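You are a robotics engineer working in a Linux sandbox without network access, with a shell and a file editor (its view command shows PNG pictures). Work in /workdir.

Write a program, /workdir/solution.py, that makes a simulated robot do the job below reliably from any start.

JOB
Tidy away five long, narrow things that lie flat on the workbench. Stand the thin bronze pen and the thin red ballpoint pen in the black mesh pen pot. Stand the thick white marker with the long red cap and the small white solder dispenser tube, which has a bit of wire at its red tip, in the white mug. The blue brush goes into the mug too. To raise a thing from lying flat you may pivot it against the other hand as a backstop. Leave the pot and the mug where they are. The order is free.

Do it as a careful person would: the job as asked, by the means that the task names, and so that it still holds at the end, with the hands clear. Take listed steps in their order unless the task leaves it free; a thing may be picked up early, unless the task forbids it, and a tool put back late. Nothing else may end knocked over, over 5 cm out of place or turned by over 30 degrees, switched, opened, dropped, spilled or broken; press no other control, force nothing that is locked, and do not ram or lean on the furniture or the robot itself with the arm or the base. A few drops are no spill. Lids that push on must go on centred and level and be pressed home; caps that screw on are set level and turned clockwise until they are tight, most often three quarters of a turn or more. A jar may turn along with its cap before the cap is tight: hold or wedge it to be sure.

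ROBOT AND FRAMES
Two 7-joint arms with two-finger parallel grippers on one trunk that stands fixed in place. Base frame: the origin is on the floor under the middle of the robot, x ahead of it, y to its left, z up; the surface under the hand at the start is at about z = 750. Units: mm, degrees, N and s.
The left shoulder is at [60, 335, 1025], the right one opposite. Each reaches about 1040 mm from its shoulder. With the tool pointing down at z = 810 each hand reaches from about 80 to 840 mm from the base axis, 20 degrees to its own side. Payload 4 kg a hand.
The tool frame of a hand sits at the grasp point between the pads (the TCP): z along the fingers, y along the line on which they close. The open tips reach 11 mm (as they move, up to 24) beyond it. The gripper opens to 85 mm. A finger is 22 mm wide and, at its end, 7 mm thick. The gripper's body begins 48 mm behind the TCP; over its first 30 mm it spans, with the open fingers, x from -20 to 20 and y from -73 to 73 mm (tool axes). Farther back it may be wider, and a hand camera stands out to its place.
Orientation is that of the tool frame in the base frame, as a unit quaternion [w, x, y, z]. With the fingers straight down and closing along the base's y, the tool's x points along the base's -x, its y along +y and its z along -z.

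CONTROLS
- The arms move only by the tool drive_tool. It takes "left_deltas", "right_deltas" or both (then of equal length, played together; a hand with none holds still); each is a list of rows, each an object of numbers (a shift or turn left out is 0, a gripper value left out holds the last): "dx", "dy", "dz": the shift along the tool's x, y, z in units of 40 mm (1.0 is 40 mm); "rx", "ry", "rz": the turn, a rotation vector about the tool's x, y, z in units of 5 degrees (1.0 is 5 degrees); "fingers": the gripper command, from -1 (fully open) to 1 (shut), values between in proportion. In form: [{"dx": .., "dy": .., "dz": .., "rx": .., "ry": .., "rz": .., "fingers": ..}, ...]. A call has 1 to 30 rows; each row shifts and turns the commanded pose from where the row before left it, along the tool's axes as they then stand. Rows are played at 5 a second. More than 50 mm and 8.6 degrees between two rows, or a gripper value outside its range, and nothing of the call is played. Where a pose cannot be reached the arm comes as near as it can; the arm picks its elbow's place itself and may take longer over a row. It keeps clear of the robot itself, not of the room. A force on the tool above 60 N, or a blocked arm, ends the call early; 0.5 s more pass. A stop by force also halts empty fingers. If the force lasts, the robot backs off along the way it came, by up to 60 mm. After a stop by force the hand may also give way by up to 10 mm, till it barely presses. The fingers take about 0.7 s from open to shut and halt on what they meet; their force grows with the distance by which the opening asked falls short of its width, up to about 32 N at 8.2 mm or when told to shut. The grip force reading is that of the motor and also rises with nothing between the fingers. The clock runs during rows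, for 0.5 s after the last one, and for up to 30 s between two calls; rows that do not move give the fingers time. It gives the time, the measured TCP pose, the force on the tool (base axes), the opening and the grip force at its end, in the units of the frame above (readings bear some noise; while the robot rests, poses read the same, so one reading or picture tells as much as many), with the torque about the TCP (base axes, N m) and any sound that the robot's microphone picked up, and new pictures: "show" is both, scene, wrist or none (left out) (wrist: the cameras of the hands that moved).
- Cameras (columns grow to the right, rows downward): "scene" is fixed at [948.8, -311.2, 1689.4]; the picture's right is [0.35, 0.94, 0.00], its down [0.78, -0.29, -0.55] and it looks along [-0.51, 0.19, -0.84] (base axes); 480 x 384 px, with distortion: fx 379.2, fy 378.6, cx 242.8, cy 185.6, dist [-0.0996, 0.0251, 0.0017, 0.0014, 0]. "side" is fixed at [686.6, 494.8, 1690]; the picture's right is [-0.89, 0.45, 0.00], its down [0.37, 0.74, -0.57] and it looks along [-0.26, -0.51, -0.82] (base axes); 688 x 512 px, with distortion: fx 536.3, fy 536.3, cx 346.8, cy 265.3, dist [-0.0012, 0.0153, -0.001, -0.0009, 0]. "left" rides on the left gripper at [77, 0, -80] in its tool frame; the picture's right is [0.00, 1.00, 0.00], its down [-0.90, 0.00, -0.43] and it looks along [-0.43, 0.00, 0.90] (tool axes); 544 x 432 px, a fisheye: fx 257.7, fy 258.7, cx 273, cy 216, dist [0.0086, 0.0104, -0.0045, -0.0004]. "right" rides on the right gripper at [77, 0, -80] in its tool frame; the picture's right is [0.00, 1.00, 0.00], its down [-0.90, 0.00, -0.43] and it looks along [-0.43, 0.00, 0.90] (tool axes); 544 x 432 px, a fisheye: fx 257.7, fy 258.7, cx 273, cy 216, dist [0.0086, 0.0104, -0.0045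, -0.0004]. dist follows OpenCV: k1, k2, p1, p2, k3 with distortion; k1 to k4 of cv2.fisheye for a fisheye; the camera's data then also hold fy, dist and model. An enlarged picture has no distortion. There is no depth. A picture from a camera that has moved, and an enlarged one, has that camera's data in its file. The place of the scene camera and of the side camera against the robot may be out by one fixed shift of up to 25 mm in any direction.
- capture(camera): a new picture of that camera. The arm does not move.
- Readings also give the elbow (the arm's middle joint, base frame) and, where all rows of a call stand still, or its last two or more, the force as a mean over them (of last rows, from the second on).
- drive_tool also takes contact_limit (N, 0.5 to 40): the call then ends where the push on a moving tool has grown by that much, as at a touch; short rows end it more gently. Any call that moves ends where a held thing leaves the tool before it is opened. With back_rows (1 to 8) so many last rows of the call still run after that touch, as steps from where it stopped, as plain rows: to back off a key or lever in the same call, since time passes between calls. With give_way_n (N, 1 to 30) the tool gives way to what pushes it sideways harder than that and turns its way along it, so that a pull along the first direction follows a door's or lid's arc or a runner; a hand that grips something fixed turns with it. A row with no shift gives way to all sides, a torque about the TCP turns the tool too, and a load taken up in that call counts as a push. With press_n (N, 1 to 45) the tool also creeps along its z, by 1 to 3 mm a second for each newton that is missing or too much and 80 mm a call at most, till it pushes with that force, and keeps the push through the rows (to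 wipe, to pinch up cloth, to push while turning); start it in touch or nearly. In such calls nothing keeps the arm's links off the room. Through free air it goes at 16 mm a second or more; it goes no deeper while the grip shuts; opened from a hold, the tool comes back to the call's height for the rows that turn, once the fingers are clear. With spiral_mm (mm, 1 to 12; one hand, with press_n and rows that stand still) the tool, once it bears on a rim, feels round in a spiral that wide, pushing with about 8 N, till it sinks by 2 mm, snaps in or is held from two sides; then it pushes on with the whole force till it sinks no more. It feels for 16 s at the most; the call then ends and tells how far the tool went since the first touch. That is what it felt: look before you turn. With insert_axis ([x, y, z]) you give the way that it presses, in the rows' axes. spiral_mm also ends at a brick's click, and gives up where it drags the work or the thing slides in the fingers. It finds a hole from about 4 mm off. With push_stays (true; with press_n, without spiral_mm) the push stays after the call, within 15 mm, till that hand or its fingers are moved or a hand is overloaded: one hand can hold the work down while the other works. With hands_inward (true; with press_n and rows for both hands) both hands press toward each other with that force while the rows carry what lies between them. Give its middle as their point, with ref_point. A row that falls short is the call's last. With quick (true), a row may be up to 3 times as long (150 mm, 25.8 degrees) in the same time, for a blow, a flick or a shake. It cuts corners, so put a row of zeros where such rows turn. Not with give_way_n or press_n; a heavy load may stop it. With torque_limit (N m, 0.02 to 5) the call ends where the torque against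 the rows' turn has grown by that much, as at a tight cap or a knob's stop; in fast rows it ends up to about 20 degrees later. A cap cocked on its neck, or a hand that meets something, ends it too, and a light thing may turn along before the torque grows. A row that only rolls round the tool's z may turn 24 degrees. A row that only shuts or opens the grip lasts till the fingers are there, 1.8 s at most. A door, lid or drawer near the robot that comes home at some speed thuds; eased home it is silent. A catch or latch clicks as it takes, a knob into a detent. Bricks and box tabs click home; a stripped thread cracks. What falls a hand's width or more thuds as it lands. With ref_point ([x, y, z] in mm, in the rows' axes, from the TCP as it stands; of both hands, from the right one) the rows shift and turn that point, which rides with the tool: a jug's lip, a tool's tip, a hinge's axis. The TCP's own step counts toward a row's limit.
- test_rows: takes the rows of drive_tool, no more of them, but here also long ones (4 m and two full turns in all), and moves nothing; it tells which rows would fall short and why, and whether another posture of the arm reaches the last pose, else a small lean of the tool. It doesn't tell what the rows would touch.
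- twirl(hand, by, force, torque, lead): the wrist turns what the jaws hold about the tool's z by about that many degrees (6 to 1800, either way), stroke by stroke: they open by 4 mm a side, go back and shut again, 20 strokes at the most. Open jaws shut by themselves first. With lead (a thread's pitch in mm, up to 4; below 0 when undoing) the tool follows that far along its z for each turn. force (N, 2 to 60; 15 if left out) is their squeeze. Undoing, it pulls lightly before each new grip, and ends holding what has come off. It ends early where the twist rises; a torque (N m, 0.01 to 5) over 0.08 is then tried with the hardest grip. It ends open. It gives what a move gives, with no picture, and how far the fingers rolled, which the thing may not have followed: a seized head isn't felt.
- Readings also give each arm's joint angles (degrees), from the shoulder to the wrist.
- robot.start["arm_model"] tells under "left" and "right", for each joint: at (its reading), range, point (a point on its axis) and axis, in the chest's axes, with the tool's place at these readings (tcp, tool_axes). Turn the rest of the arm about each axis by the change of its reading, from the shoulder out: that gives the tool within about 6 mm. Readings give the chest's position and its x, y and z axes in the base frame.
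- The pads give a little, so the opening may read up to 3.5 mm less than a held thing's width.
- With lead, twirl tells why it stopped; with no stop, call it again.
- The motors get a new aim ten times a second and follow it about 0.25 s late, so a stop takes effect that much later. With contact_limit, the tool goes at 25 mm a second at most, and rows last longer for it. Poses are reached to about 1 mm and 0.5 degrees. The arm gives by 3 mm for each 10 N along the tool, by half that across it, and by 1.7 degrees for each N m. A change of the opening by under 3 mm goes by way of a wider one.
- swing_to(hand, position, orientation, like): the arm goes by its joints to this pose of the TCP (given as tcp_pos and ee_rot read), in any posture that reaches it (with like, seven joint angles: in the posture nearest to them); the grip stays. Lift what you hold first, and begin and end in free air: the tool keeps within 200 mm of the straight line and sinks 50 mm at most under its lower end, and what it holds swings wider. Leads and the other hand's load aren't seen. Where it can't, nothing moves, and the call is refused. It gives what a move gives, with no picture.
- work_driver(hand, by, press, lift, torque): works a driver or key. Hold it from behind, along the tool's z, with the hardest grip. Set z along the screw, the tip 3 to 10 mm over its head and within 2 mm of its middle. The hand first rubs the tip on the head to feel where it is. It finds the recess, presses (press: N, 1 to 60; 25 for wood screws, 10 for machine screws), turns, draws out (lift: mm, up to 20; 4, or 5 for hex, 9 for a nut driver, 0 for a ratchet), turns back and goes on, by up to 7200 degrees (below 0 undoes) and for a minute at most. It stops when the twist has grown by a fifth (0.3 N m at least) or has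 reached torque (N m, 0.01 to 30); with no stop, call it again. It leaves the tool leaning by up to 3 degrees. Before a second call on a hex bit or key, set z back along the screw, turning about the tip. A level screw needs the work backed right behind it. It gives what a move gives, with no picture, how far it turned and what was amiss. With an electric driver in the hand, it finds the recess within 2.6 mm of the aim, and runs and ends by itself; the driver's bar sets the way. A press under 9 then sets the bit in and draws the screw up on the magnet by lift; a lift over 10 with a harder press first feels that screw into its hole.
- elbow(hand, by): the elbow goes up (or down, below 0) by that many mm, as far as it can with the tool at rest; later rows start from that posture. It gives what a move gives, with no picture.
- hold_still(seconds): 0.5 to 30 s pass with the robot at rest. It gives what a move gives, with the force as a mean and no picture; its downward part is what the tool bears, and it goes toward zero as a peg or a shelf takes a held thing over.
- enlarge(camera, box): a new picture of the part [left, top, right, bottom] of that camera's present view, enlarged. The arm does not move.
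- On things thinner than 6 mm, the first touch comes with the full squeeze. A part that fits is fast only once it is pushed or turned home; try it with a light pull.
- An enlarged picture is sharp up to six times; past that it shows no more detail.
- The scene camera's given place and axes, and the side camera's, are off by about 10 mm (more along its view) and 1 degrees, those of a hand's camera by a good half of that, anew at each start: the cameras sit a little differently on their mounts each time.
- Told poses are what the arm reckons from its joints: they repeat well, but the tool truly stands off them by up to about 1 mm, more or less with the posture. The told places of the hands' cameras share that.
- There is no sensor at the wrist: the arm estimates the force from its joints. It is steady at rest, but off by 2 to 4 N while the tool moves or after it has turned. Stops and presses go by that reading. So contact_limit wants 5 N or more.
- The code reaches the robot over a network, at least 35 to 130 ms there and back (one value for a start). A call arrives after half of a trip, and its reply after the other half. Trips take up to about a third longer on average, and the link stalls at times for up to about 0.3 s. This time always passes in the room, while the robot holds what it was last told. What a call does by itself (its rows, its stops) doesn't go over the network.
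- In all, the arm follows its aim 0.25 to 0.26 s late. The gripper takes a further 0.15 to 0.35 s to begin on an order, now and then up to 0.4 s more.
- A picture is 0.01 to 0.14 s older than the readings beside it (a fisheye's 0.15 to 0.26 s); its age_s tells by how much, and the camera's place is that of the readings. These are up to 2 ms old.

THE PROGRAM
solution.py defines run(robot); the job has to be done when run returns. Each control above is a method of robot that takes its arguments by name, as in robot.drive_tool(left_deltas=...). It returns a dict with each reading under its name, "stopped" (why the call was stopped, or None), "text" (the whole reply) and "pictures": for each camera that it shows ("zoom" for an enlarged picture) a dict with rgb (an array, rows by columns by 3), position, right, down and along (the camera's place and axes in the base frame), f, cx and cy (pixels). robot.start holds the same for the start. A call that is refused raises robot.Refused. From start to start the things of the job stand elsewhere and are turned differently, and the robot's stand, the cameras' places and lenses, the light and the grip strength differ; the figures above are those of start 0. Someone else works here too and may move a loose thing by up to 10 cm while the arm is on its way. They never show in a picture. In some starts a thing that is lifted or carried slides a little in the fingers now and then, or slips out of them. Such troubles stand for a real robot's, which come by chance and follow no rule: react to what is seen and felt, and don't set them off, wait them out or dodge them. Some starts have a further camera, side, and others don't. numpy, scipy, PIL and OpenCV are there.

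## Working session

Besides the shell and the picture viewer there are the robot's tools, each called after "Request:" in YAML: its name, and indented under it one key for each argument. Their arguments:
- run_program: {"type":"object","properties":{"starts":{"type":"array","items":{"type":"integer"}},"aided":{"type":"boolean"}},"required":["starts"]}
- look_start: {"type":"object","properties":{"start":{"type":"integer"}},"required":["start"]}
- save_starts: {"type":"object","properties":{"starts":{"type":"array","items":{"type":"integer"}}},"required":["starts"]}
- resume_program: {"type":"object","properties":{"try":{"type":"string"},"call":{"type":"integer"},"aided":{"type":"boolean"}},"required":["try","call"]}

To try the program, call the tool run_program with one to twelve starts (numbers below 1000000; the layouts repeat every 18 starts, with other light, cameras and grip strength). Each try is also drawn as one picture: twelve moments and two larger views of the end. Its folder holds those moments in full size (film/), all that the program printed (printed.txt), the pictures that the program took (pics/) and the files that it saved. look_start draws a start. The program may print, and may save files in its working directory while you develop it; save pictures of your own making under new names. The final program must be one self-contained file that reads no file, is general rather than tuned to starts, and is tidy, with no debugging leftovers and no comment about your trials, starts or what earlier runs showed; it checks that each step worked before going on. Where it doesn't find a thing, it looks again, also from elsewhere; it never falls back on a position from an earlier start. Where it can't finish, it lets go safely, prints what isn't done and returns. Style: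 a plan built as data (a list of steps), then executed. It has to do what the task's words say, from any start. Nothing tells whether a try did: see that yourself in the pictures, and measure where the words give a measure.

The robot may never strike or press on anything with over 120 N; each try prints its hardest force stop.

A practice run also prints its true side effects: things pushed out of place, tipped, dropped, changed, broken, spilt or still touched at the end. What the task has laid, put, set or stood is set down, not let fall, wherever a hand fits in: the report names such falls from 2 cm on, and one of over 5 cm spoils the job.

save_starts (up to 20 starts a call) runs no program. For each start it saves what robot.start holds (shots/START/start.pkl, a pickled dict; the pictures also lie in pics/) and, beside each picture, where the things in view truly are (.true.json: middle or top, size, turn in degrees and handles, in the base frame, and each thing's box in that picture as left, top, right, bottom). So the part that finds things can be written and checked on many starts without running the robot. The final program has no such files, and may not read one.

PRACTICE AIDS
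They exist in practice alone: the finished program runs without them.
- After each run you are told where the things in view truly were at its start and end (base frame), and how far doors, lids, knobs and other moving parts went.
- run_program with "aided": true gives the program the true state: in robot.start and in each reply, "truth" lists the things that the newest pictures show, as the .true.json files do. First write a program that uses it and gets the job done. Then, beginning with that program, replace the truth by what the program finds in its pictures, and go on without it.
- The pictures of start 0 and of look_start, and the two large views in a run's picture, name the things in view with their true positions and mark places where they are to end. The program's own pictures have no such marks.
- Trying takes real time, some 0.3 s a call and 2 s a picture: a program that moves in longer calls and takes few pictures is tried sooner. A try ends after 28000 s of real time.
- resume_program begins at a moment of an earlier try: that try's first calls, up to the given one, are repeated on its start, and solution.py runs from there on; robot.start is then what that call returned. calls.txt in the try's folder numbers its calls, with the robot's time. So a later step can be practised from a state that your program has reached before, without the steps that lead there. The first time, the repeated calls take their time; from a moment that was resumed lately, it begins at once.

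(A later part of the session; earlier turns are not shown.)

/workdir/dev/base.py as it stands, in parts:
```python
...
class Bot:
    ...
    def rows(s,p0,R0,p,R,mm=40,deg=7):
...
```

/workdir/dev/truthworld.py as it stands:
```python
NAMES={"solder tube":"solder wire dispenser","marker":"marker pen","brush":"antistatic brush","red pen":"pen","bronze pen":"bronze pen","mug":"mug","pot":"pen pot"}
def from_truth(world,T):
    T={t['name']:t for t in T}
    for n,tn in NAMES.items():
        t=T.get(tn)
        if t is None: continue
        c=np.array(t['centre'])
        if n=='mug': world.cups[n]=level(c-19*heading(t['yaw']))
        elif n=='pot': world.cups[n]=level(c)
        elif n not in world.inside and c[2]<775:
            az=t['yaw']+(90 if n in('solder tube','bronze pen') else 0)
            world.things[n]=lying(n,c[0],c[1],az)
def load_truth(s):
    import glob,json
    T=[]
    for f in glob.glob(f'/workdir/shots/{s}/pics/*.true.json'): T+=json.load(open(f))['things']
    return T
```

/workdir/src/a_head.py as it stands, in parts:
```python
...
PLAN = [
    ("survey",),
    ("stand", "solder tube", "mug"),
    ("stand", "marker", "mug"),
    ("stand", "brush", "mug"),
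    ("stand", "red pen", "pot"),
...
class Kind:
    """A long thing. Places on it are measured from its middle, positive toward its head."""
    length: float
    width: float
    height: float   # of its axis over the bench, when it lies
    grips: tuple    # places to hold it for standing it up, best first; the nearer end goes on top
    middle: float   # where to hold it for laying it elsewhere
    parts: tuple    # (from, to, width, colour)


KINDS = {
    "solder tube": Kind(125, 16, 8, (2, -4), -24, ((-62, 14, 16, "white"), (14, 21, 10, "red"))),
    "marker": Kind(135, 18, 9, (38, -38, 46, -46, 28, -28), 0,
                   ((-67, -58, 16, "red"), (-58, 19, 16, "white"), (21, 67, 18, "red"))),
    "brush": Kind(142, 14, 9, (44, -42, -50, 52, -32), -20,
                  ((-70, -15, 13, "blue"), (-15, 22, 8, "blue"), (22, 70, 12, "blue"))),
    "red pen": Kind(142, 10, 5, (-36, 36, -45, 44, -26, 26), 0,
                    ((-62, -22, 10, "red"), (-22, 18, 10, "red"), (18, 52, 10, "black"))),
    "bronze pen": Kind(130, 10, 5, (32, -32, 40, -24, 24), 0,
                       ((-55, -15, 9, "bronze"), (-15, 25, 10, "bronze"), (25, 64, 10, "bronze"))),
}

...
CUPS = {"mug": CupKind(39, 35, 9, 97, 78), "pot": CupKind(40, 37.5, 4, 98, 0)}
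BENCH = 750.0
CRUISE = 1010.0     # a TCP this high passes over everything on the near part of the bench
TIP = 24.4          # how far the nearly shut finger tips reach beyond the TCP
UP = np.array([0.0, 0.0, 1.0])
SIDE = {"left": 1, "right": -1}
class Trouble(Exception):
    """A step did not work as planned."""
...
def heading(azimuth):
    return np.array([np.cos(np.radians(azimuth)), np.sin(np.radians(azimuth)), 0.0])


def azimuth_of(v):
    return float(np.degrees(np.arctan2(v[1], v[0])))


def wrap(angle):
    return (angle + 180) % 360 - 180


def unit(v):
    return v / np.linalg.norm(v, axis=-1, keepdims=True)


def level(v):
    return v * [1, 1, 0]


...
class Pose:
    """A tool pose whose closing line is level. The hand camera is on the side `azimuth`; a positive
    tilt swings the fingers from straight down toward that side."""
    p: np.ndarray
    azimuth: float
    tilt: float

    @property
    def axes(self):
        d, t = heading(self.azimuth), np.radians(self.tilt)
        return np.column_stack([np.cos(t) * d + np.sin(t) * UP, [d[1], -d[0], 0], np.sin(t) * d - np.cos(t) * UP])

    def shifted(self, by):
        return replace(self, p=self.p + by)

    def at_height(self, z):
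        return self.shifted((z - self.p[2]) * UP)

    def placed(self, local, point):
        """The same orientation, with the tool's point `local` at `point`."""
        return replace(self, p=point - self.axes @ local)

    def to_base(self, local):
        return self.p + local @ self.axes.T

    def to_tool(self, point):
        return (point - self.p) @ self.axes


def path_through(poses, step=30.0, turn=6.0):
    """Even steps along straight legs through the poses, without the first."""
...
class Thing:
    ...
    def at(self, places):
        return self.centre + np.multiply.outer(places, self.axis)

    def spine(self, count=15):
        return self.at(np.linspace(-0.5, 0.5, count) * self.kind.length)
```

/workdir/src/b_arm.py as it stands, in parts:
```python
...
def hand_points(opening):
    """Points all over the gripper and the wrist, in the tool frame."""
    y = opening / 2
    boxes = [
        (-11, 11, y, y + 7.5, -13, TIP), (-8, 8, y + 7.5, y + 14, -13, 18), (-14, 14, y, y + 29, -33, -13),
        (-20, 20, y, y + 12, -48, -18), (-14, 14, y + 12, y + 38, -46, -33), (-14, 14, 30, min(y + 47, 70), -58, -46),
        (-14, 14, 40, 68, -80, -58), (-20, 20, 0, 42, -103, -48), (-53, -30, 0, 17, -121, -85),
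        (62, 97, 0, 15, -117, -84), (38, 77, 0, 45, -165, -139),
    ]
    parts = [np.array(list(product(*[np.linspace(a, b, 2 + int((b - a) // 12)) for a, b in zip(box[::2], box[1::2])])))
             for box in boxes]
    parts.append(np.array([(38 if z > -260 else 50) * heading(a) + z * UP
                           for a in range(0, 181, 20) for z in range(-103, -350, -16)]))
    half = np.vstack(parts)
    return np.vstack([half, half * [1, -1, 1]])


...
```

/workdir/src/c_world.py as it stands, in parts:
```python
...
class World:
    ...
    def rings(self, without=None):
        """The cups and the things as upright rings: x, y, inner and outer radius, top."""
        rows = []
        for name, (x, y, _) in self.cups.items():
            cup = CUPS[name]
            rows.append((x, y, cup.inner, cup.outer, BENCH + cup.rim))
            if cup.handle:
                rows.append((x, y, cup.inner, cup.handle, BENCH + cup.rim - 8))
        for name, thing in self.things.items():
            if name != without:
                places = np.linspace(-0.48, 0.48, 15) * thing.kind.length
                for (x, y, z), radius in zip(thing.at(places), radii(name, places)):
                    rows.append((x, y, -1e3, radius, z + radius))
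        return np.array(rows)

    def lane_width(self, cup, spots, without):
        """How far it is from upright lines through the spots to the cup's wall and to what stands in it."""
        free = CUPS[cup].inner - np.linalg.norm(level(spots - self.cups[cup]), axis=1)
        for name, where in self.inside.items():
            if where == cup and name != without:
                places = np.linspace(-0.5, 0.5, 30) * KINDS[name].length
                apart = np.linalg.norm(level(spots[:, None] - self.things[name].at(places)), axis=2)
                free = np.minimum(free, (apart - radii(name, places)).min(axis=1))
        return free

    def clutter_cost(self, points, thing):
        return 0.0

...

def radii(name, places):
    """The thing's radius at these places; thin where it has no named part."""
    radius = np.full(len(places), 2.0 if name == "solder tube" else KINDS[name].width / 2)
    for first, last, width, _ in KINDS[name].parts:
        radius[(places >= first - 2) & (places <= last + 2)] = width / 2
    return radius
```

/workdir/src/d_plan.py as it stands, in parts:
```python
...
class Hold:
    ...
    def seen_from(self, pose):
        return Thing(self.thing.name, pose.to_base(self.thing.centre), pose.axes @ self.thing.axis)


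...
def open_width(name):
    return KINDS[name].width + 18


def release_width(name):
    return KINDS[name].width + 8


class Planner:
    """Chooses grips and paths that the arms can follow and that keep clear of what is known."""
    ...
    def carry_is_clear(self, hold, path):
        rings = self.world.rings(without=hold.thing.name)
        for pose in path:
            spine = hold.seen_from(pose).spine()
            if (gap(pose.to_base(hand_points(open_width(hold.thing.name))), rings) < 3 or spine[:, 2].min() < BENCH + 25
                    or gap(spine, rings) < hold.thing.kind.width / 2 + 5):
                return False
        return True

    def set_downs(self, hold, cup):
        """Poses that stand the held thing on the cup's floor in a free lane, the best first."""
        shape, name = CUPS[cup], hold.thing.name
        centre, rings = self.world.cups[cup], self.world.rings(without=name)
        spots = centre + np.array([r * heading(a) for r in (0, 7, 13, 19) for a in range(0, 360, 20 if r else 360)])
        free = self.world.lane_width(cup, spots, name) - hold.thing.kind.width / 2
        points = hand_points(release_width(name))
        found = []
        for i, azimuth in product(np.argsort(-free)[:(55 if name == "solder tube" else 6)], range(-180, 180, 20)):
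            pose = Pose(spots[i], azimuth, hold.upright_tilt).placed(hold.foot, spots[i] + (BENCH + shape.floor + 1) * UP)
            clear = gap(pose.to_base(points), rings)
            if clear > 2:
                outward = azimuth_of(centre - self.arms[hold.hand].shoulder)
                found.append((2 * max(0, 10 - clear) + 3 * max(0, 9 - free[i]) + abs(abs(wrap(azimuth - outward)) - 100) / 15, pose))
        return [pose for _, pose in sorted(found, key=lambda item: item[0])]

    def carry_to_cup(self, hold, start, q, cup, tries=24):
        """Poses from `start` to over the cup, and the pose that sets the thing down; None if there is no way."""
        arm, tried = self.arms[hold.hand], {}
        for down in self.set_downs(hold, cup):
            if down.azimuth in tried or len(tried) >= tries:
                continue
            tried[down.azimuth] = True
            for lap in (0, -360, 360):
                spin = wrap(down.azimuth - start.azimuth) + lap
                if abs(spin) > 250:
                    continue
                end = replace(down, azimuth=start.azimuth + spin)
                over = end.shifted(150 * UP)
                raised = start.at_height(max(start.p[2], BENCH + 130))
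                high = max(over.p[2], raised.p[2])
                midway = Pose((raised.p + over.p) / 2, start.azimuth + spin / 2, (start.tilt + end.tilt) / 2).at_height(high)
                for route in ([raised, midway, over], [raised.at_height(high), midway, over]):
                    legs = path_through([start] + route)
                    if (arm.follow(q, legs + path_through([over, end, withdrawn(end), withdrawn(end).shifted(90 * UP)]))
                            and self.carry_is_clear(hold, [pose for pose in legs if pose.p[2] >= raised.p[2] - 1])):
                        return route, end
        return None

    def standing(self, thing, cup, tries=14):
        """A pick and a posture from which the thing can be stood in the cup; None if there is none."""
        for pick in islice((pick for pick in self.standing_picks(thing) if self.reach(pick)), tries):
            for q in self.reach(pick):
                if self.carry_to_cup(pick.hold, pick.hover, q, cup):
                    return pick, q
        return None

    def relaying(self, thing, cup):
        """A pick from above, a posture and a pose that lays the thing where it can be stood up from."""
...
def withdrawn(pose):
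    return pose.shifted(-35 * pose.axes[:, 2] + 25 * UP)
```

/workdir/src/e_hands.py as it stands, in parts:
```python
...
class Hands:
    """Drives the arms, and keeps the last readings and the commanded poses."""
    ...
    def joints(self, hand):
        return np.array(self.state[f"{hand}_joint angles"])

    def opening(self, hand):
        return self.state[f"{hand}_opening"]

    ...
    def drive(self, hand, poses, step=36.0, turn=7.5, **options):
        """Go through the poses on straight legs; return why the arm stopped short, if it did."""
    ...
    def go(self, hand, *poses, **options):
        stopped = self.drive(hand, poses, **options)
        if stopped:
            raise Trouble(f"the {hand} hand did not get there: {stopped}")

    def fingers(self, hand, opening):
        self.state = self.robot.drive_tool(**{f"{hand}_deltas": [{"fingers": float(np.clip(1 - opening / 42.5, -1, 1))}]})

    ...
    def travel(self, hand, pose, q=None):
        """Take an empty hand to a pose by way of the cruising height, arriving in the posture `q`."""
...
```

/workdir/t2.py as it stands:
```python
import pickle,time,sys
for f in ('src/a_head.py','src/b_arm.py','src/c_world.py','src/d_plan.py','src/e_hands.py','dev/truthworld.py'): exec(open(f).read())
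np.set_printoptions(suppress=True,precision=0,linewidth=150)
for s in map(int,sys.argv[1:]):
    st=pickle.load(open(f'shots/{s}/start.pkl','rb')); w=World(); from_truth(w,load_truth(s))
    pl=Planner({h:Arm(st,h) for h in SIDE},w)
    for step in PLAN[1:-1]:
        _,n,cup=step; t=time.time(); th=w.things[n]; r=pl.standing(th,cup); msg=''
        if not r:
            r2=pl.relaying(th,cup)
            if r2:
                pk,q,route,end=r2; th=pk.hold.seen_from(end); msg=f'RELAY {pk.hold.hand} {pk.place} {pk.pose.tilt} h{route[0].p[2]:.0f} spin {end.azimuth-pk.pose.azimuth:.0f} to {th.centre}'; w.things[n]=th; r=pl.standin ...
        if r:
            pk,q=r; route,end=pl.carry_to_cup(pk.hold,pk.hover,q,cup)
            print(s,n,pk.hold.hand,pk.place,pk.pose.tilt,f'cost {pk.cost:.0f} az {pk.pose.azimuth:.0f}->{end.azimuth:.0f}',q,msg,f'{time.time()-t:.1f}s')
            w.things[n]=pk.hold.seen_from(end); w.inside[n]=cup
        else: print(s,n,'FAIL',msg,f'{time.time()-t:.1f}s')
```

```bash
cd /workdir; export OMP_NUM_THREADS=1; python3 - <<'E'
import re
s=open('src/b_arm.py').read()
s=s.replace('''        (-11, 11, y, y + 7.5, -13, TIP), (-8, 8, y + 7.5, y + 14, -13, 18), (-14, 14, y, y + 29, -33, -13),
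''','''        (-11, 11, y, y + 7.5, -14, TIP), (-7, 7, y + 7.5, y + 14, -14, 18), (-14, 14, y, y + 23, -33, -16),
        (-14, 14, y + 23, y + 29, -33, -20),
''')
a=s.index('def gap')
s=s[:a]+'''def gaps(points, rings):
    """Distance, up to 40, from each point to the nearest of some upright rings: x, y, inner and outer radius, top."""
    result = np.full(len(points), 40.0)
    low = points[:, 2] < rings[:, 4].max() + 40
    if low.any():
        points = points[low]
        reach = rings[:, 3:4] + 40
        rings = rings[(rings[:, 4] > points[:, 2].min() - 40) & (rings[:, :2] > points[:, :2].min(0) - reach).all(1)
                      & (rings[:, :2] < points[:, :2].max(0) + reach).all(1)]
        radius = np.sqrt((points[:, :1] - rings[:, 0]) ** 2 + (points[:, 1:2] - rings[:, 1]) ** 2)
        beside, over = np.maximum(radius - rings[:, 3], rings[:, 2] - radius), points[:, 2:] - rings[:, 4]
        apart = np.where((beside > 0) & (over > 0), np.sqrt(beside ** 2 + over ** 2), np.maximum(beside, over))
        result[low] = apart.min(axis=1, initial=40.0)
    return result


def gap(points, rings):
    return float(gaps(points, rings).min())


'''
open('src/b_arm.py','w').write(s)
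s=open('src/a_head.py').read()
s=s.replace('(2, -4), -24','(7, 2), -24')
s=s.replace('''    def spine(self, count=15):
        return self.at(np.linspace(-0.5, 0.5, count) * self.kind.length)
''','''    @property
    def spine(self):
        return self.at(self.kind.places)
''')
s=s.replace('''    parts: tuple    # (from, to, width, colour)
''','''    parts: tuple    # (from, to, width, colour)

    @property
    def places(self):
        return np.linspace(-0.49, 0.49, 21) * self.length

    @property
    def radii(self):
        """The radius at each of the places; beyond the coloured parts are only tips and wire."""
        radii = np.full(len(self.places), 2.5)
        for first, last, width, _ in self.parts:
            radii[(self.places >= first - 2) & (self.places <= last + 2)] = width / 2
        return radii
''')
open('src/a_head.py','w').write(s)
s=open('src/c_world.py').read()
a=s.index('    def lane_width'); b=s.index('    def clutter_cost')
s=s[:a]+s[b:s.index('def radii')]
s=s.replace('''                places = np.linspace(-0.48, 0.48, 15) * thing.kind.length
                for (x, y, z), radius in zip(thing.at(places), radii(name, places)):
                    rows.append((x, y, -1e3, radius, z + radius))
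''','''                rows += [(x, y, -1e3, radius, z + radius) for (x, y, z), radius in zip(thing.spine, thing.kind.radii)]
''')
open('src/c_world.py','w').write(s)
s=open('src/d_plan.py').read()
s=s.replace("hold.seen_from(pose).spine()","hold.seen_from(pose).spine")
s=s.replace("KINDS[name].width + 8","KINDS[name].width + 7")
a=s.index('    def set_downs'); b=s.index('    def carry_to_cup')
s=s[:a]+'''    def set_downs(self, hold, cup):
        """For each side of the cup the best pose that stands the held thing in a free lane; the best first."""
        kind, centre = hold.thing.kind, self.world.cups[cup]
        rings, points = self.world.rings(without=hold.thing.name), hand_points(release_width(hold.thing.name))
        floor = centre + (BENCH + CUPS[cup].floor + 1) * UP
        spots = floor + np.array([r * heading(a) for r in (0, 6, 12, 17, 22) for a in range(0, 360, 20 if r > 6 else 60 if r else 360)])
        outward, found = azimuth_of(centre - self.arms[hold.hand].shoulder), []
        for azimuth in range(-180, 180, 15):
            best = (np.inf, None)
            for lean, height in kind.stances:
                pose = Pose(floor, azimuth, hold.upright_tilt + lean).placed(hold.foot, height * UP)
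                spines = spots[:, None] + hold.seen_from(pose).spine
                lanes = (gaps(spines.reshape(-1, 3), rings).reshape(len(spots), -1) - kind.radii).min(axis=1)
                for i in np.argsort(-lanes)[:12]:
                    cost = 3 * max(0, 9 - lanes[i]) + height
                    if cost >= best[0]:
                        break
                    clear = gap(pose.to_base(points) + spots[i], rings)
                    cost += 2 * max(0, 10 - clear)
                    if clear > 2 and cost < best[0]:
                        best = (cost, pose.shifted(spots[i]))
            if best[1]:
                found.append((best[0] + abs(abs(wrap(azimuth - outward)) - 100) / 15, best[1]))
        return [pose for _, pose in sorted(found, key=lambda item: item[0])]

'''+s[b:]
s=s.replace('''    def carry_to_cup(self, hold, start, q, cup, tries=24):
        """Poses from `start` to over the cup, and the pose that sets the thing down; None if there is no way."""
        arm, tried = self.arms[hold.hand], {}
        for down in self.set_downs(hold, cup):
            if down.azimuth in tried or len(tried) >= tries:
                continue
            tried[down.azimuth] = True
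''','''    def carry(self, hold, start, q, downs):
        """A route from `start` to over the first of the set-down poses that has one, and that pose; or None."""
        arm = self.arms[hold.hand]
        for down in downs:
''')
s=s.replace('''            for q in self.reach(pick):
                if self.carry_to_cup(pick.hold, pick.hover, q, cup):''','''            downs = self.set_downs(pick.hold, cup)
            for q in self.reach(pick):
                if self.carry(pick.hold, pick.hover, q, downs):''')
open('src/d_plan.py','w').write(s)
s=open('src/a_head.py').read()
s=s.replace('''    parts: tuple    # (from, to, width, colour)
''','''    parts: tuple    # (from, to, width, colour)
    stances: tuple = ((0, 0),)  # ways to let it go in the cup: lean away from the wrist, height over the floor
''')
s=s.replace('''(14, 21, 10, "red"))),''','''(14, 21, 10, "red")),
                        ((8, 0), (14, 0), (14, 5), (14, 10))),''')
open('src/a_head.py','w').write(s)
s=open('t2.py').read()
s=s.replace("pl.carry_to_cup(pk.hold,pk.hover,q,cup)","pl.carry(pk.hold,pk.hover,q,pl.set_downs(pk.hold,cup))").replace("->{end.azimuth:.0f}","->{end.azimuth:.0f} lean {end.tilt-pk.hold.upright_tilt:.0f} z {end.to_base(pk.hold.foot)[2]:.0f}")
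open('t2.py','w').write(s)
E
timeout 200 python3 -u t2.py 0 1 2 3 4 5 6 7 8 > o1.txt & timeout 200 python3 -u t2.py 9 10 11 12 13 14 15 16 17 > o2.txt; wait; cat o1.txt o2.txt | cut -c1-170 | tr -s ' '
```

```text
0 solder tube left 7 52 cost 0 az -90->45 lean 14 z 760 [-50. 58. -53. 102. -12. 47. 108.] RELAY left -10 0 h820 spin 90 to [500. 210. 758.] 2.5s
0 marker left 38 52 cost 0 az 117->45 lean 0 z 760 [ 33. 46. 3. 97. 24. 85. -159.] 0.8s
0 brush left 44 52 cost 0 az 179->405 lean 0 z 760 [ 10. 59. -10. 65. -6. 106. 163.] 1.1s
0 red pen left 36 52 cost 3 az -90->-135 lean 0 z 755 [-59. 64. -73. 127. 18. 26. 76.] RELAY left 0 0 h820 spin -71 to [380. 120. 755.] 1.4s
0 bronze pen right -32 44 cost 6 az 47->180 lean 0 z 755 [-60. 55. -47. 89. -10. 37. 86.] 2.4s
1 solder tube left 7 36 cost 12 az -180->-240 lean 14 z 770 [ 9. 68. -41. 42. 17. 108. 143.] 3.0s
1 marker left 38 44 cost 5 az 123->150 lean 0 z 760 [ 15. 60. -48. 75. 38. 108. 170.] 1.6s
1 brush left -42 52 cost 3 az -111->60 lean 0 z 760 [-43. 62. -47. 81. -5. 76. 118.] 0.9s
1 red pen right -36 52 cost 0 az 89->135 lean 0 z 755 [-42. 59. -69. 135. 24. 5. 59.] 0.5s
1 bronze pen right -32 44 cost 6 az 47->-120 lean 0 z 755 [-56. 60. -44. 73. -8. 47. 85.] 4.1s
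2 solder tube left 7 52 cost 0 az -90->60 lean 14 z 760 [-40. 57. -63. 123. -12. 16. 96.] RELAY left -24 0 h820 spin 90 to [410. 60. 758.] 2.6s
2 marker left 38 44 cost 3 az -55->60 lean 0 z 760 [-79. 49. -70. 138. 13. 9. 65.] 0.8s
2 brush left -42 52 cost 3 az -46->60 lean 0 z 760 [-63. 54. -62. 129. 30. -5. 40.] 0.8s
2 red pen right 36 44 cost 19 az 102->-75 lean 0 z 755 [-14. 47. -55. 117. -15. 19. 90.] 1.9s
2 bronze pen right -32 52 cost 3 az 47->180 lean 0 z 755 [-61. 64. -53. 82. -9. 37. 88.] 1.7s
3 solder tube left 2 44 cost 16 az -180->45 lean 14 z 770 [ 1. 66. -44. 56. 15. 107. 142.] 2.5s
3 marker left 38 52 cost 0 az 133->45 lean 0 z 760 [ 33. 49. 7. 89. 11. 92. -164.] 0.9s
3 brush left 44 52 cost 0 az -108->60 lean 0 z 760 [-43. 63. -48. 78. -5. 76. 116.] 0.6s
3 red pen left -36 52 cost 0 az -90->-135 lean 0 z 755 [-50. 60. -71. 139. 20. 8. 67.] 0.6s
3 bronze pen right -32 52 cost 3 az 47->180 lean 0 z 755 [-47. 49. -16. 92. -56. 50. 126.] 1.2s
4 solder tube left 7 52 cost 0 az -90->45 lean 14 z 760 [-49. 55. -58. 116. -14. 33. 107.] RELAY left -24 0 h820 spin 90 to [440. 150. 758.] 2.2s
4 marker left 38 52 cost 0 az -83->-180 lean 0 z 760 [-68. 50. -58. 137. -25. 25. 124.] 1.8s
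4 brush left -42 44 cost 6 az 148->60 lean 0 z 760 [ 16. 59. 12. 58. 8. 104. -155.] 0.8s
4 red pen left 26 36 cost 27 az -92->60 lean 0 z 755 [-20. 36. -64. 137. 12. 5. 48.] 1.5s
4 bronze pen right -32 52 cost 3 az 47->195 lean 0 z 755 [-47. 49. -16. 92. -56. 50. 126.] 1.7s
5 solder tube left 7 52 cost 0 az -90->45 lean 14 z 760 [-25. 64. -53. 80. -8. 45. 93.] RELAY left -38 0 h935 spin 90 to [620. 60. 758.] 3.5s
5 marker left 38 44 cost 3 az 101->45 lean 0 z 760 [ 39. 40. 2. 100. 27. 77. -153.] 0.8s
5 brush left 44 52 cost 0 az -90->60 lean 0 z 760 [-54. 61. -50. 88. -8. 62. 111.] RELAY left -20 0 h820 spin 94 to [530. 270. 759.] 1.6s
5 red pen left 36 52 cost 3 az -90->-135 lean 0 z 755 [-49. 63. -72. 129. 21. 17. 67.] RELAY left 0 0 h820 spin 123 to [380. 60. 755.] 1.6s
5 bronze pen right -32 52 cost 3 az 47->180 lean 0 z 755 [-61. 64. -53. 82. -8. 37. 88.] 1.1s
6 solder tube left 7 36 cost 12 az -180->60 lean 14 z 770 [ 3. 66. -42. 48. 19. 107. 145.] 2.0s
6 marker left 38 52 cost 0 az -106->45 lean 0 z 760 [-63. 54. -45. 99. -4. 73. 130.] 0.5s
6 brush left 44 52 cost 0 az -88->75 lean 0 z 760 [-36. 62. -53. 87. -9. 46. 98.] 0.5s
6 red pen left 36 52 cost 3 az -90->-135 lean 0 z 755 [-64. 65. -73. 125. 16. 31. 81.] RELAY left 0 0 h820 spin -21 to [380. 150. 755.] 1.5s
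6 bronze pen right -32 52 cost 3 az 47->180 lean 0 z 755 [-61. 64. -53. 82. -8. 37. 88.] 1.2s
7 solder tube left 7 44 cost 3 az -180->-210 lean 14 z 765 [ 13. 60. -10. 55. -6. 106. 159.] 2.1s
7 marker left -38 52 cost 3 az -136->60 lean 0 z 760 [-42. 58. -45. 88. 3. 86. 134.] 1.0s
7 brush left 44 52 cost 0 az -103->60 lean 0 z 760 [-41. 70. -10. 39. -24. 111. 137.] 0.6s
7 red pen left -36 52 cost 0 az -98->60 lean 0 z 755 [-59. 62. -73. 135. 15. 25. 82.] 0.3s
7 bronze pen left 32 52 cost 0 az -90->60 lean 0 z 755 [-28. 64. -53. 80. -8. 47. 94.] RELAY right 0 0 h820 spin 43 to [620. 60. 755.] 7.0s
8 solder tube left 7 36 cost 12 az -180->-240 lean 14 z 770 [ -2. 73. -66. 48. 37. 112. 135.] 1.8s
8 marker left 38 52 cost 0 az -137->45 lean 0 z 760 [-42. 64. -45. 73. 8. 98. 136.] 0.9s
8 brush left -42 36 cost 15 az 20->-210 lean 0 z 760 [-16. 20. -5. 137. -29. -14. 22.] 1.4s
8 red pen left -36 52 cost 0 az -90->-135 lean 0 z 755 [-49. 63. -72. 130. 21. 16. 67.] 0.4s
8 bronze pen right -32 52 cost 3 az 47->180 lean 0 z 755 [-61. 64. -53. 82. -8. 37. 88.] 1.5s
9 solder tube left 7 36 cost 12 az -180->-240 lean 14 z 770 [ 9. 68. -41. 42. 17. 109. 143.] 2.6s
9 marker left 38 52 cost 0 az -107->60 lean 0 z 760 [-46. 57. -49. 97. -9. 62. 118.] 1.4s
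9 brush left 44 52 cost 0 az -90->-195 lean 0 z 760 [-55. 66. -48. 70. -5. 77. 113.] RELAY left -20 0 h820 spin 53 to [560. 360. 759.] 4.3s
9 red pen left 36 52 cost 3 az -90->-180 lean 0 z 755 [-49. 63. -72. 129. 21. 17. 67.] RELAY right 0 0 h820 spin 98 to [380. 60. 755.] 5.2s
9 bronze pen right -32 52 cost 3 az 47->180 lean 0 z 755 [-46. 55. -15. 75. -49. 56. 116.] 2.1s
10 solder tube left 7 52 cost 0 az -90->60 lean 14 z 760 [-47. 58. -55. 103. -12. 43. 106.] RELAY left -52 0 h820 spin 90 to [500. 180. 758.] 2.3s
10 marker left 38 52 cost 0 az -87->60 lean 0 z 760 [-70. 54. -48. 104. -10. 60. 122.] 0.8s
10 brush left 44 52 cost 0 az -67->60 lean 0 z 760 [-49. 57. -11. 69. -41. 78. 126.] 0.7s
10 red pen left -36 52 cost 0 az -90->75 lean 0 z 755 [-43. 57. -61. 121. -13. 22. 101.] 0.7s
10 bronze pen right -32 52 cost 3 az 47->180 lean 0 z 755 [-54. 67. -51. 71. -8. 42. 85.] 1.8s
11 solder tube left 7 36 cost 14 az -180->-180 lean 14 z 770 [ -2. 73. -66. 48. 37. 111. 135.] 2.7s
11 marker left -38 52 cost 4 az -114->45 lean 0 z 760 [-51. 55. -46. 98. -5. 71. 126.] 0.9s
11 brush left 44 52 cost 0 az -90->90 lean 0 z 760 [-57. 62. -49. 81. -6. 70. 114.] RELAY left -20 0 h820 spin 88 to [530. 330. 759.] 2.2s
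11 red pen left -36 36 cost 12 az -81->60 lean 0 z 755 [-24. 34. -61. 136. 13. 3. 42.] 1.4s
11 bronze pen right -32 52 cost 3 az 47->180 lean 0 z 755 [-61. 64. -53. 82. -8. 37. 88.] 1.6s
12 solder tube left 7 44 cost 4 az -90->-180 lean 14 z 770 [-38. 50. -50. 105. -13. 39. 100.] RELAY left -24 0 h820 spin 90 to [500. 150. 758.] 2.7s
12 marker left -38 52 cost 3 az -90->75 lean 0 z 760 [-60. 54. -52. 109. -13. 49. 116.] 1.1s
12 brush left 44 44 cost 3 az 63->-180 lean 0 z 760 [ 26. 31. 8. 122. 67. 43. -140.] 1.8s
12 red pen right -36 36 cost 15 az 131->195 lean 0 z 755 [ -0. 53. -41. 81. -4. 62. 103.] 1.8s
12 bronze pen right -32 52 cost 3 az 47->180 lean 0 z 755 [-54. 67. -51. 71. -8. 42. 85.] 0.8s
13 solder tube left 7 52 cost 0 az -90->45 lean 14 z 760 [-50. 58. -53. 102. -11. 47. 108.] RELAY left -24 0 h820 spin 90 to [500. 210. 758.] 2.2s
13 marker left 38 52 cost 0 az 149->45 lean 0 z 760 [ 21. 56. 11. 72. 7. 102. -161.] 0.8s
13 brush left -42 44 cost 6 az -8->60 lean 0 z 760 [-68. 37. -51. 136. -4. -18. 45.] 0.9s
13 red pen left 36 52 cost 3 az -90->-135 lean 0 z 755 [-49. 63. -72. 129. 21. 16. 66.] RELAY left 0 0 h820 spin 118 to [380. 60. 755.] 1.6s
13 bronze pen right -32 52 cost 3 az 47->180 lean 0 z 755 [-61. 64. -53. 82. -8. 37. 88.] 0.9s
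14 solder tube left 7 52 cost 0 az -90->60 lean 14 z 760 [-47. 57. -57. 111. -13. 36. 105.] RELAY left 4 0 h820 spin 90 to [470. 150. 758.] 2.0s
14 marker left 38 52 cost 0 az -116->60 lean 0 z 760 [-60. 53. -44. 102. -1. 75. 134.] 0.5s
14 brush left -42 52 cost 3 az -116->60 lean 0 z 760 [-54. 64. -46. 73. 3. 92. 129.] 0.5s
14 red pen left 36 36 cost 15 az -175->-180 lean 0 z 755 [ -0. 55. -43. 76. 11. 88. 134.] 1.3s
14 bronze pen right -32 52 cost 3 az 47->180 lean 0 z 755 [-47. 49. -16. 92. -56. 50. 125.] 1.1s
15 solder tube left 7 52 cost 0 az -90->60 lean 14 z 760 [-39. 61. -54. 92. -10. 46. 101.] RELAY left -24 0 h820 spin 90 to [560. 150. 758.] 2.3s
15 marker left 38 44 cost 3 az 173->60 lean 0 z 760 [ 9. 60. 14. 56. -5. 109. -169.] 0.6s
15 brush left 44 36 cost 12 az 125->60 lean 0 z 760 [ 36. 49. 10. 74. 8. 90. -155.] 1.2s
15 red pen left -36 52 cost 0 az -93->-180 lean 0 z 755 [-39. 57. -59. 114. -12. 27. 100.] 1.8s
15 bronze pen left 32 44 cost 3 az -90->-180 lean 0 z 755 [-34. 50. -51. 105. -14. 35. 98.] RELAY right 0 25 h938 spin 43 to [500. 90. 755.] 21.7s
16 solder tube left 7 52 cost 0 az -90->45 lean 14 z 760 [-47. 57. -57. 111. -13. 36. 105.] RELAY left -24 0 h820 spin 90 to [470. 150. 758.] 2.3s
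16 marker left -38 52 cost 3 az -108->45 lean 0 z 760 [-54. 51. -46. 111. -11. 59. 127.] 0.6s
16 brush left 44 44 cost 3 az -24->-255 lean 0 z 760 [-64. 40. -58. 138. -7. -16. 54.] 1.0s
16 red pen left -36 52 cost 0 az -90->-135 lean 0 z 755 [-49. 63. -72. 130. 21. 16. 67.] 0.3s
16 bronze pen right -32 52 cost 3 az 47->180 lean 0 z 755 [-61. 64. -53. 82. -9. 37. 88.] 1.0s
17 solder tube left 7 52 cost 0 az -90->45 lean 14 z 760 [-44. 58. -56. 105. -12. 39. 104.] RELAY left -24 0 h820 spin 90 to [500. 150. 758.] 1.8s
17 marker left 38 52 cost 0 az 177->405 lean 0 z 760 [ 4. 60. -11. 64. 1. 109. 169.] 0.8s
17 brush left 44 52 cost 0 az 70->45 lean 0 z 760 [ 34. 43. 11. 104. 56. 57. -138.] 0.6s
17 red pen left 36 52 cost 3 az -90->-135 lean 0 z 755 [-49. 63. -72. 129. 21. 17. 67.] RELAY left -28 0 h820 spin 102 to [380. 60. 755.] 1.5s
17 bronze pen right -32 52 cost 3 az 47->180 lean 0 z 755 [-46. 55. -15. 75. -49. 57. 116.] 1.8s
```

```bash
cd /workdir; export OMP_NUM_THREADS=1; python3 - <<'E'
s=open('src/d_plan.py').read()
a=s.index('                midway = Pose('); b=s.index('                    legs = path_through([start] + route)')
s=s[:a]+'''                midway = Pose((raised.p + over.p) / 2, start.azimuth + spin / 2, (start.tilt + end.tilt) / 2).at_height(high)
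                away = level(midway.p - arm.shoulder)
                handy = midway.shifted(unit(away) * np.clip(np.linalg.norm(away), 470, 540) - away)
                for route in ([raised, handy, over], [raised, midway, over], [raised.at_height(high), handy, over]):
'''+s[b:]
open('src/d_plan.py','w').write(s)
E
cat > dev/job_aided.py <<'E'
import pickle
class Job:
    def __init__(s,robot):
        s.robot=robot; s.hands=Hands(robot); s.world=World(); s.planner=Planner(s.hands.arms,s.world); s.log=[]
        s.T={}; s.note(robot.start)
        for h in SIDE: s.keep('start',h,robot.start['pictures'][h],robot.start)
    def note(s,r):
        s.T={t['name']:t for t in r.get('truth',[])}
    def keep(s,tag,cam,pic,r,**k):
        s.log.append(dict(tag=tag,cam=cam,pic=pic,truth=[t for t in r.get('truth',[]) if t['name'] in NAMES.values()],state={a:v for a,v in s.hands.state.items() if a not in('pictures','text','truth','arm_model')},aim=s.hands.aim.get(cam),**k))
    def snap(s,h,tag,**k):
        r=s.robot.capture(camera=h); s.note(r); s.keep(tag,h,r['pictures'][h],r,**k); return r
    def tell(s,n,tag):
        t=s.T.get(NAMES[n]); print(f'   {tag} t={s.hands.state["t"]}',t and (t['centre'],t['yaw'],t['tilt'],t['foot_top_z']))
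    def park(s,h):
        p=Pose(np.array([280,600*SIDE[h],1100.]),-30*SIDE[h],0)
        if np.linalg.norm(s.hands.pose(h).p-p.p)>20: s.hands.travel(h,p)
    def survey(s):
        from_truth(s.world,s.robot.start['truth'])
        for h,views in (('right',[(440,-150,90,5),(600,-380,20,22),(560,-120,0,15)]),('left',[(440,130,-90,5),(480,380,-20,12),(540,90,0,15)])):
            for x,y,az,t in views:
                s.hands.travel(h,Pose(np.array([x,y,1030.]),az,t)); from_truth(s.world,s.snap(h,'survey')['truth'])
            if h=='right': s.park(h)
    def take(s,pick,q):
        H=s.hands; h=pick.hold.hand; n=pick.hold.thing.name
        s.park('left' if h=='right' else 'right')
        H.travel(h,pick.hover,q); H.fingers(h,open_width(n)); r=s.snap(h,'hover',name=n); s.tell(n,'hover')
        old=s.world.things[n]; from_truth(s.world,r['truth'])
        if np.linalg.norm(s.world.things[n].centre-old.centre)>6: raise Trouble('moved')
        H.go(h,pick.pose.shifted(12*UP)); st=H.drive(h,[pick.pose],step=3,contact_limit=6)
        if st: print('   touch',st,H.pose(h).p-pick.pose.p)
        H.fingers(h,0); print('   grip',H.opening(h),H.state[h+'_grasp_force'],H.state[h+'_wrist_force'])
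        if H.opening(h)<3: raise Trouble('empty')
    def held(s,hold,tag):
        h=hold.hand; s.snap(h,tag,name=hold.thing.name,hold=(hold.thing.centre,hold.thing.axis,hold.top)); t=s.T.get(NAMES[hold.thing.name])
        print('  ',tag,s.hands.opening(h),t and (s.hands.pose(h).to_tool(np.array(t['centre']))-hold.thing.centre).round(),t and (t['tilt'],t['foot_top_z']))
    def attempt(s,n,cup):
        H=s.hands; P=s.planner; th=s.world.things[n]; r=P.standing(th,cup)
        if not r or (n=='solder tube' and r[0].pose.tilt<40 and not getattr(s,'re',0)):
            s.re=1
            pick,q,route,end=P.relaying(th,cup); h=pick.hold.hand; print(n,'relay',h,pick.place,end)
            s.take(pick,q); H.go(h,*route); s.held(pick.hold,'relay'); H.go(h,end.shifted(8*UP)); H.drive(h,[end],step=3,contact_limit=6); H.fingers(h,open_width(n)); H.go(h,end.shifted(105*UP))
            from_truth(s.world,s.snap(h,'laid',name=n)['truth']); s.tell(n,'laid')
            th=s.world.things[n]; r=P.standing(th,cup)
        pick,q=r; hold=pick.hold; h=hold.hand; print(n,h,pick.place,pick.pose.tilt,round(pick.pose.azimuth))
        s.take(pick,q); H.go(h,pick.hover); s.held(hold,'lifted')
        route,end=P.carry(hold,pick.hover,H.joints(h),P.set_downs(hold,cup))
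        H.go(h,*route); s.held(hold,'over'); print('   end',end,'foot',(end.to_base(hold.foot)-s.world.cups[cup]).round(),'lean',end.tilt-hold.upright_tilt)
        H.go(h,end.shifted(100*UP)); st=H.drive(h,[end],step=5,contact_limit=5)
        if st: print('   touch',st,H.pose(h).p-end.p)
        s.held(hold,'down'); H.fingers(h,release_width(n)); print('   open',H.opening(h))
        w=withdrawn(end); H.go(h,w,w.shifted(90*UP),step=15); s.snap(h,'after',name=n); s.tell(n,'after')
        s.world.things[n]=hold.seen_from(end); s.world.inside[n]=cup
        H.fingers(h,85); c=s.world.cups[cup]
        view=Pose(c,end.azimuth,0).placed(np.array([77,0,-81.]),c+1070*UP)
        H.go(h,view); s.snap(h,'top',name=n); s.tell(n,'top')
        r=s.robot.enlarge(camera=h,box=[193,15,353,175]); s.keep('topzoom',h,r['pictures']['zoom'],r,name=n)
    def stand(s,n,cup):
        for i in range(4):
            try: s.attempt(n,cup); return
            except Trouble as e:
                print('TROUBLE',n,e,s.hands.state['t'],[s.hands.pose(h) for h in SIDE])
                for h in SIDE:
                    s.hands.fingers(h,40); s.hands.go(h,s.hands.pose(h).at_height(max(CRUISE,s.hands.pose(h).p[2])))
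                    from_truth(s.world,s.snap(h,'trouble')['truth']); s.tell(n,'lost')
                from_truth(s.world,s.robot.capture(camera='scene')['truth'])
    def check(s):
        for h in SIDE: s.park(h)
def run(robot):
    np.set_printoptions(suppress=True,precision=1,linewidth=150)
    j=Job(robot)
    try:
        for step in PLAN: getattr(j,step[0])(*step[1:])
    finally:
        pickle.dump(j.log,open('log.pkl','wb')); print(' '*3000)
E
cat src/a_head.py src/b_arm.py src/c_world.py src/d_plan.py src/e_hands.py dev/truthworld.py dev/job_aided.py > solution.py;  timeout 200 python3 -u t2.py 7 15 | grep bronze
```

```text
7 bronze pen left 32 52 cost 0 az -90->60 lean 0 z 755 [-28.  64. -53.  80.  -8.  47.  94.] RELAY right 0 0 h820 spin 43 to [620.  60. 755.] 7.8s
15 bronze pen right -32 52 cost 3 az 47->180 lean 0 z 755 [-54.  67. -51.  71.  -8.  42.  85.]  1.0s
```

Request:
run_program:
  starts: [0]
  aided: true

```text
start 0: the program ran to its end; ended at 219 s after 175 calls; force stops 0; side effects: none; picture: runs/007_start0/film.png
truly, at the start (base frame, mm): bronze pen middle [664.0, -430.0, 755.0], turned -43.0 degrees; pen pot middle [517.0, 60.0, 799.0], turned 142.0 degrees; pen middle [330.0, 65.0, 755.0], turned 161.0 degrees; antistatic brush middle [360.0, 183.0, 756.0], turned -1.0 degrees; mug middle [379.0, -78.0, 799.0], turned 167.0 degrees; marker pen middle [350.0, 340.0, 759.0], turned -63.0 degrees; solder wire dispenser middle [448.0, 140.0, 758.0], turned -90.0 degrees; red hook-up wire middle [468.0, -286.0, 784.0]; blue hook-up wire middle [463.0, -283.0, 782.0]; black hook-up wire middle [470.0, -286.0, 781.0]; orange hook-up wire middle [475.0, -288.0, 778.0]; teal hook-up wire middle [478.0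, -289.0, 775.0]; debug adapter middle [516.0, -212.0, 766.0], turned -180.0 degrees; ribbon cable middle [514.0, -237.0, 766.0], turned to -0.0 degrees (shut 0.0, open 80.0); ribbon cable middle [514.0, -254.0, 768.0], turned to 0.0 degrees (shut 0.0, open 80.0); leather desk pad middle [475.0, -138.0, 751.0], turned -179.0 degrees
truly, at the end (base frame, mm): bronze pen middle [540.0, 61.0, 819.0], turned 87.0 degrees; pen pot middle [517.0, 60.0, 799.0], turned 142.0 degrees; pen middle [512.0, 55.0, 813.0], turned -140.0 degrees; antistatic brush middle [360.0, 183.0, 756.0], turned -1.0 degrees; mug middle [379.0, -78.0, 799.0], turned 167.0 degrees; marker pen middle [350.0, 340.0, 759.0], turned -63.0 degrees; solder wire dispenser middle [380.0, -97.0, 819.0], turned 154.0 degrees; probe needle seven middle [370.0, -492.0, 789.0], slid to 0.0 (shut 0.0, open 12.0); probe needle six middle [386.0, -495.0, 790.0], slid to 0.0 (shut 0.0, open 12.0); probe needle five middle [394.0, -494.0, 789.0], slid to 0.0 (shut 0.0, open 12.0); red test lead middle [353.0, -625.0, 759.0]; probe needle three middle [423.0, -506.0, 790.0], slid to 0.0 (shut 0.0, open 4.0); test lead clip middle [439.0, -515.0, 797.0], turned 176.0 degrees; needle post seven middle [383.0, -454.0, 787.0], turned to 0.0 degrees (shut 0.0, open 25.0); needle post six middle [397.0, -455.0, 787.0], turned to 0.0 degrees (shut 0.0, open 25.0); needle post five middle [411.0, -456.0, 787.0], turned to 0.0 degrees (shut 0.0, open 25.0)
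truly, parts that move: ribbon cable turns from 0 (shut) to 80 (open) degrees: -0 at the start, -0 to -0 on the way, -0 at the end; ribbon cable turns from 0 (shut) to 80 (open) degrees: 0 at the start, 0 to 0 on the way, 0 at the end; ribbon cable turns from 0 (shut) to 80 (open) degrees: -0.2 at the start, -0.2 to -0.2 on the way, -0.2 at the end; ribbon cable turns from 0 (shut) to 80 (open) degrees: 0.1 at the start, 0.1 to 0.2 on the way, 0.2 at the end; ribbon cable turns from 0 (shut) to 80 (open) degrees: -0.1 at the start, -0.1 to -0.1 on the way, -0.1 at the end; ribbon cable turns from 0 (shut) to 80 (open) degrees: -0 at the start, -0 to -0 on the way, -0 at the end; ribbon cable turns from 0 (shut) to 80 (open) degrees: 0 at the start, 0 to 0 on the way, 0 at the end; needle post one turns from 0 (shut) to 9 (open) degrees: 0 at the start, 0 to 0 on the way, 0 at the end
```

```bash
cd /workdir; cut -c1-260 runs/007_start0/printed.txt
```

```text
solder tube relay left -10 Pose(p=array([500. , 211. , 775.2]), azimuth=90.0, tilt=0)
   hover t=36.7 ([448.0, 140.0, 758.0], -90.0, 90, [747.0, 769.0])
   grip 14.8 31.3 [-0.4, 0.5, 1.2]
   relay 14.8 [-1.  0.  0.] (90, [793.0, 814.0])
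   laid t=48.9 ([500.0, 210.0, 758.0], 0.0, 90, [747.0, 769.0])
solder tube left 7 52 -90
   hover t=65.6 ([500.0, 210.0, 758.0], 0.0, 90, [747.0, 769.0])
   grip 15.6 32.1 [-2.7, -0.7, -0.1]
   lifted 15.6 [0. 1. 0.] (90, [852.0, 874.0])
   over 15.6 [-0.  0. -0.] (166, [907.0, 1034.0])
   end Pose(p=array([397.8, -79.8, 843.5]), azimuth=44.999999999999986, tilt=np.float64(-24.0)) foot [  3.   5. 760.] lean 14.0
   touch stopped in row 20 (left hand): the force on the tool changed by as much as was asked; the commanded pose now lies on the row's line, as far along as the tool got [-0.8 -0.7  0.8]
   down 15.6 [ 0. -0.  0.] (166, [758.0, 885.0])
   open 23.0
   after t=87.2 ([380.0, -97.0, 819.0], 154.0, 156, [758.0, 880.0])
   top t=91.1 ([380.0, -97.0, 819.0], 154.0, 156, [758.0, 880.0])
marker left 38 52 117
TROUBLE marker no clear way for the left hand 93.3 [Pose(p=array([ 343.1, -136.7, 1010. ]), azimuth=44.999999999999986, tilt=np.float64(0.0)), Pose(p=array([ 280., -600., 1100.]), azimuth=30.001435314953376, tilt=np.float64(0.0011417621016610183))]
   lost t=95.5 ([350.0, 340.0, 759.0], -63.0, 0, [750.0, 768.0])
   lost t=98.1 ([350.0, 340.0, 759.0], -63.0, 0, [750.0, 768.0])
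marker left 38 52 117
TROUBLE marker no clear way for the left hand 98.1 [Pose(p=array([ 343.1, -136.7, 1010. ]), azimuth=44.999999999999986, tilt=np.float64(0.0)), Pose(p=array([ 280., -600., 1100.]), azimuth=30.001435314953376, tilt=np.float64(0.0011417621016610185))]
   lost t=100.3 ([350.0, 340.0, 759.0], -63.0, 0, [750.0, 768.0])
   lost t=102.0 ([350.0, 340.0, 759.0], -63.0, 0, [750.0, 768.0])
marker left 38 52 117
TROUBLE marker no clear way for the left hand 102.0 [Pose(p=array([ 343.1, -136.7, 1010. ]), azimuth=44.999999999999986, tilt=np.float64(0.0)), Pose(p=array([ 280., -600., 1100.]), azimuth=30.001435314953376, tilt=np.float64(0.0011417621016610185))]
   lost t=104.2 ([350.0, 340.0, 759.0], -63.0, 0, [750.0, 768.0])
   lost t=106.1 ([350.0, 340.0, 759.0], -63.0, 0, [750.0, 768.0])
marker left 38 52 117
TROUBLE marker no clear way for the left hand 106.1 [Pose(p=array([ 343.1, -136.7, 1010. ]), azimuth=44.999999999999986, tilt=np.float64(0.0)), Pose(p=array([ 280., -600., 1100.]), azimuth=30.001435314953376, tilt=np.float64(0.0011417621016610185))]
   lost t=108.2 ([350.0, 340.0, 759.0], -63.0, 0, [750.0, 768.0])
   lost t=109.9 ([350.0, 340.0, 759.0], -63.0, 0, [750.0, 768.0])
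brush left 44 52 179
TROUBLE brush no clear way for the left hand 109.9 [Pose(p=array([ 343.1, -136.7, 1010. ]), azimuth=44.999999999999986, tilt=np.float64(0.0)), Pose(p=array([ 280., -600., 1100.]), azimuth=30.001435314953376, tilt=np.float64(0.0011417621016610185))]
   lost t=112.2 ([360.0, 183.0, 756.0], -1.0, 7, [738.0, 773.0])
   lost t=113.8 ([360.0, 183.0, 756.0], -1.0, 7, [738.0, 773.0])
brush left 44 52 179
TROUBLE brush no clear way for the left hand 113.8 [Pose(p=array([ 343.1, -136.7, 1010. ]), azimuth=44.999999999999986, tilt=np.float64(0.0)), Pose(p=array([ 280., -600., 1100.]), azimuth=30.001435314953376, tilt=np.float64(0.0011417621016610185))]
   lost t=115.9 ([360.0, 183.0, 756.0], -1.0, 7, [738.0, 773.0])
   lost t=117.6 ([360.0, 183.0, 756.0], -1.0, 7, [738.0, 773.0])
brush left 44 52 179
TROUBLE brush no clear way for the left hand 117.6 [Pose(p=array([ 343.1, -136.7, 1010. ]), azimuth=44.999999999999986, tilt=np.float64(0.0)), Pose(p=array([ 280., -600., 1100.]), azimuth=30.001435314953376, tilt=np.float64(0.0011417621016610185))]
   lost t=119.6 ([360.0, 183.0, 756.0], -1.0, 7, [738.0, 773.0])
   lost t=121.3 ([360.0, 183.0, 756.0], -1.0, 7, [738.0, 773.0])
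brush left 44 52 179
TROUBLE brush no clear way for the left hand 121.3 [Pose(p=array([ 343.1, -136.7, 1010. ]), azimuth=44.999999999999986, tilt=np.float64(0.0)), Pose(p=array([ 280., -600., 1100.]), azimuth=30.001435314953376, tilt=np.float64(0.0011417621016610185))]
   lost t=123.2 ([360.0, 183.0, 756.0], -1.0, 7, [738.0, 773.0])
   lost t=124.9 ([360.0, 183.0, 756.0], -1.0, 7, [738.0, 773.0])
red pen relay left 0 Pose(p=array([500. , 199. , 775.2]), azimuth=-90.00000000000001, tilt=0)
   hover t=133.5 ([330.0, 65.0, 755.0], 161.0, 0, [750.0, 760.0])
   grip 12.1 31.0 [1.2, -0.5, 0.1]
   relay 11.3 [-0. -1. -1.] (12, [795.0, 808.0])
   laid t=145.7 ([498.0, 210.0, 756.0], 88.0, 72, [749.0, 763.0])
red pen left 36 52 -92
   hover t=152.9 ([498.0, 210.0, 756.0], 88.0, 72, [749.0, 763.0])
   grip 9.4 31.7 [1.1, 0.1, 1.2]
   lifted 9.4 [ 1.  0. -1.] (73, [853.0, 869.0])
   over 9.4 [ 2. -1. -1.] (91, [905.0, 1047.0])
   end Pose(p=array([503.2,  46.2, 874.5]), azimuth=-135.0, tilt=np.float64(-38.0)) foot [  0.   0. 755.] lean 0.0
   down 9.4 [ 2. -1. -3.] (91, [756.0, 898.0])
   open 17.2
   after t=171.3 ([499.0, 44.0, 822.0], -142.0, 97, [752.0, 892.0])
   top t=175.1 ([499.0, 44.0, 822.0], -142.0, 97, [752.0, 892.0])
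bronze pen right -32 44 47
   hover t=187.9 ([664.0, -430.0, 755.0], -43.0, 90, [750.0, 760.0])
   grip 10.5 32.2 [1.2, -0.1, 2.5]
   lifted 10.5 [-1. -0. -1.] (90, [855.0, 865.0])
   over 10.5 [0. 1. 0.] (1, [905.0, 1036.0])
   end Pose(p=array([518.,  60., 861.]), azimuth=180.0, tilt=np.float64(-45.99999999999999)) foot [ 22.  -0. 755.] lean 0.0
   down 10.5 [-1.  0.  1.] (1, [754.0, 885.0])
   open 17.2
   after t=208.4 ([540.0, 61.0, 819.0], 87.0, 0, [754.0, 884.0])
   top t=212.4 ([540.0, 61.0, 819.0], 87.0, 0, [754.0, 884.0])
                                                                                                                                                                                                                                                                    
```

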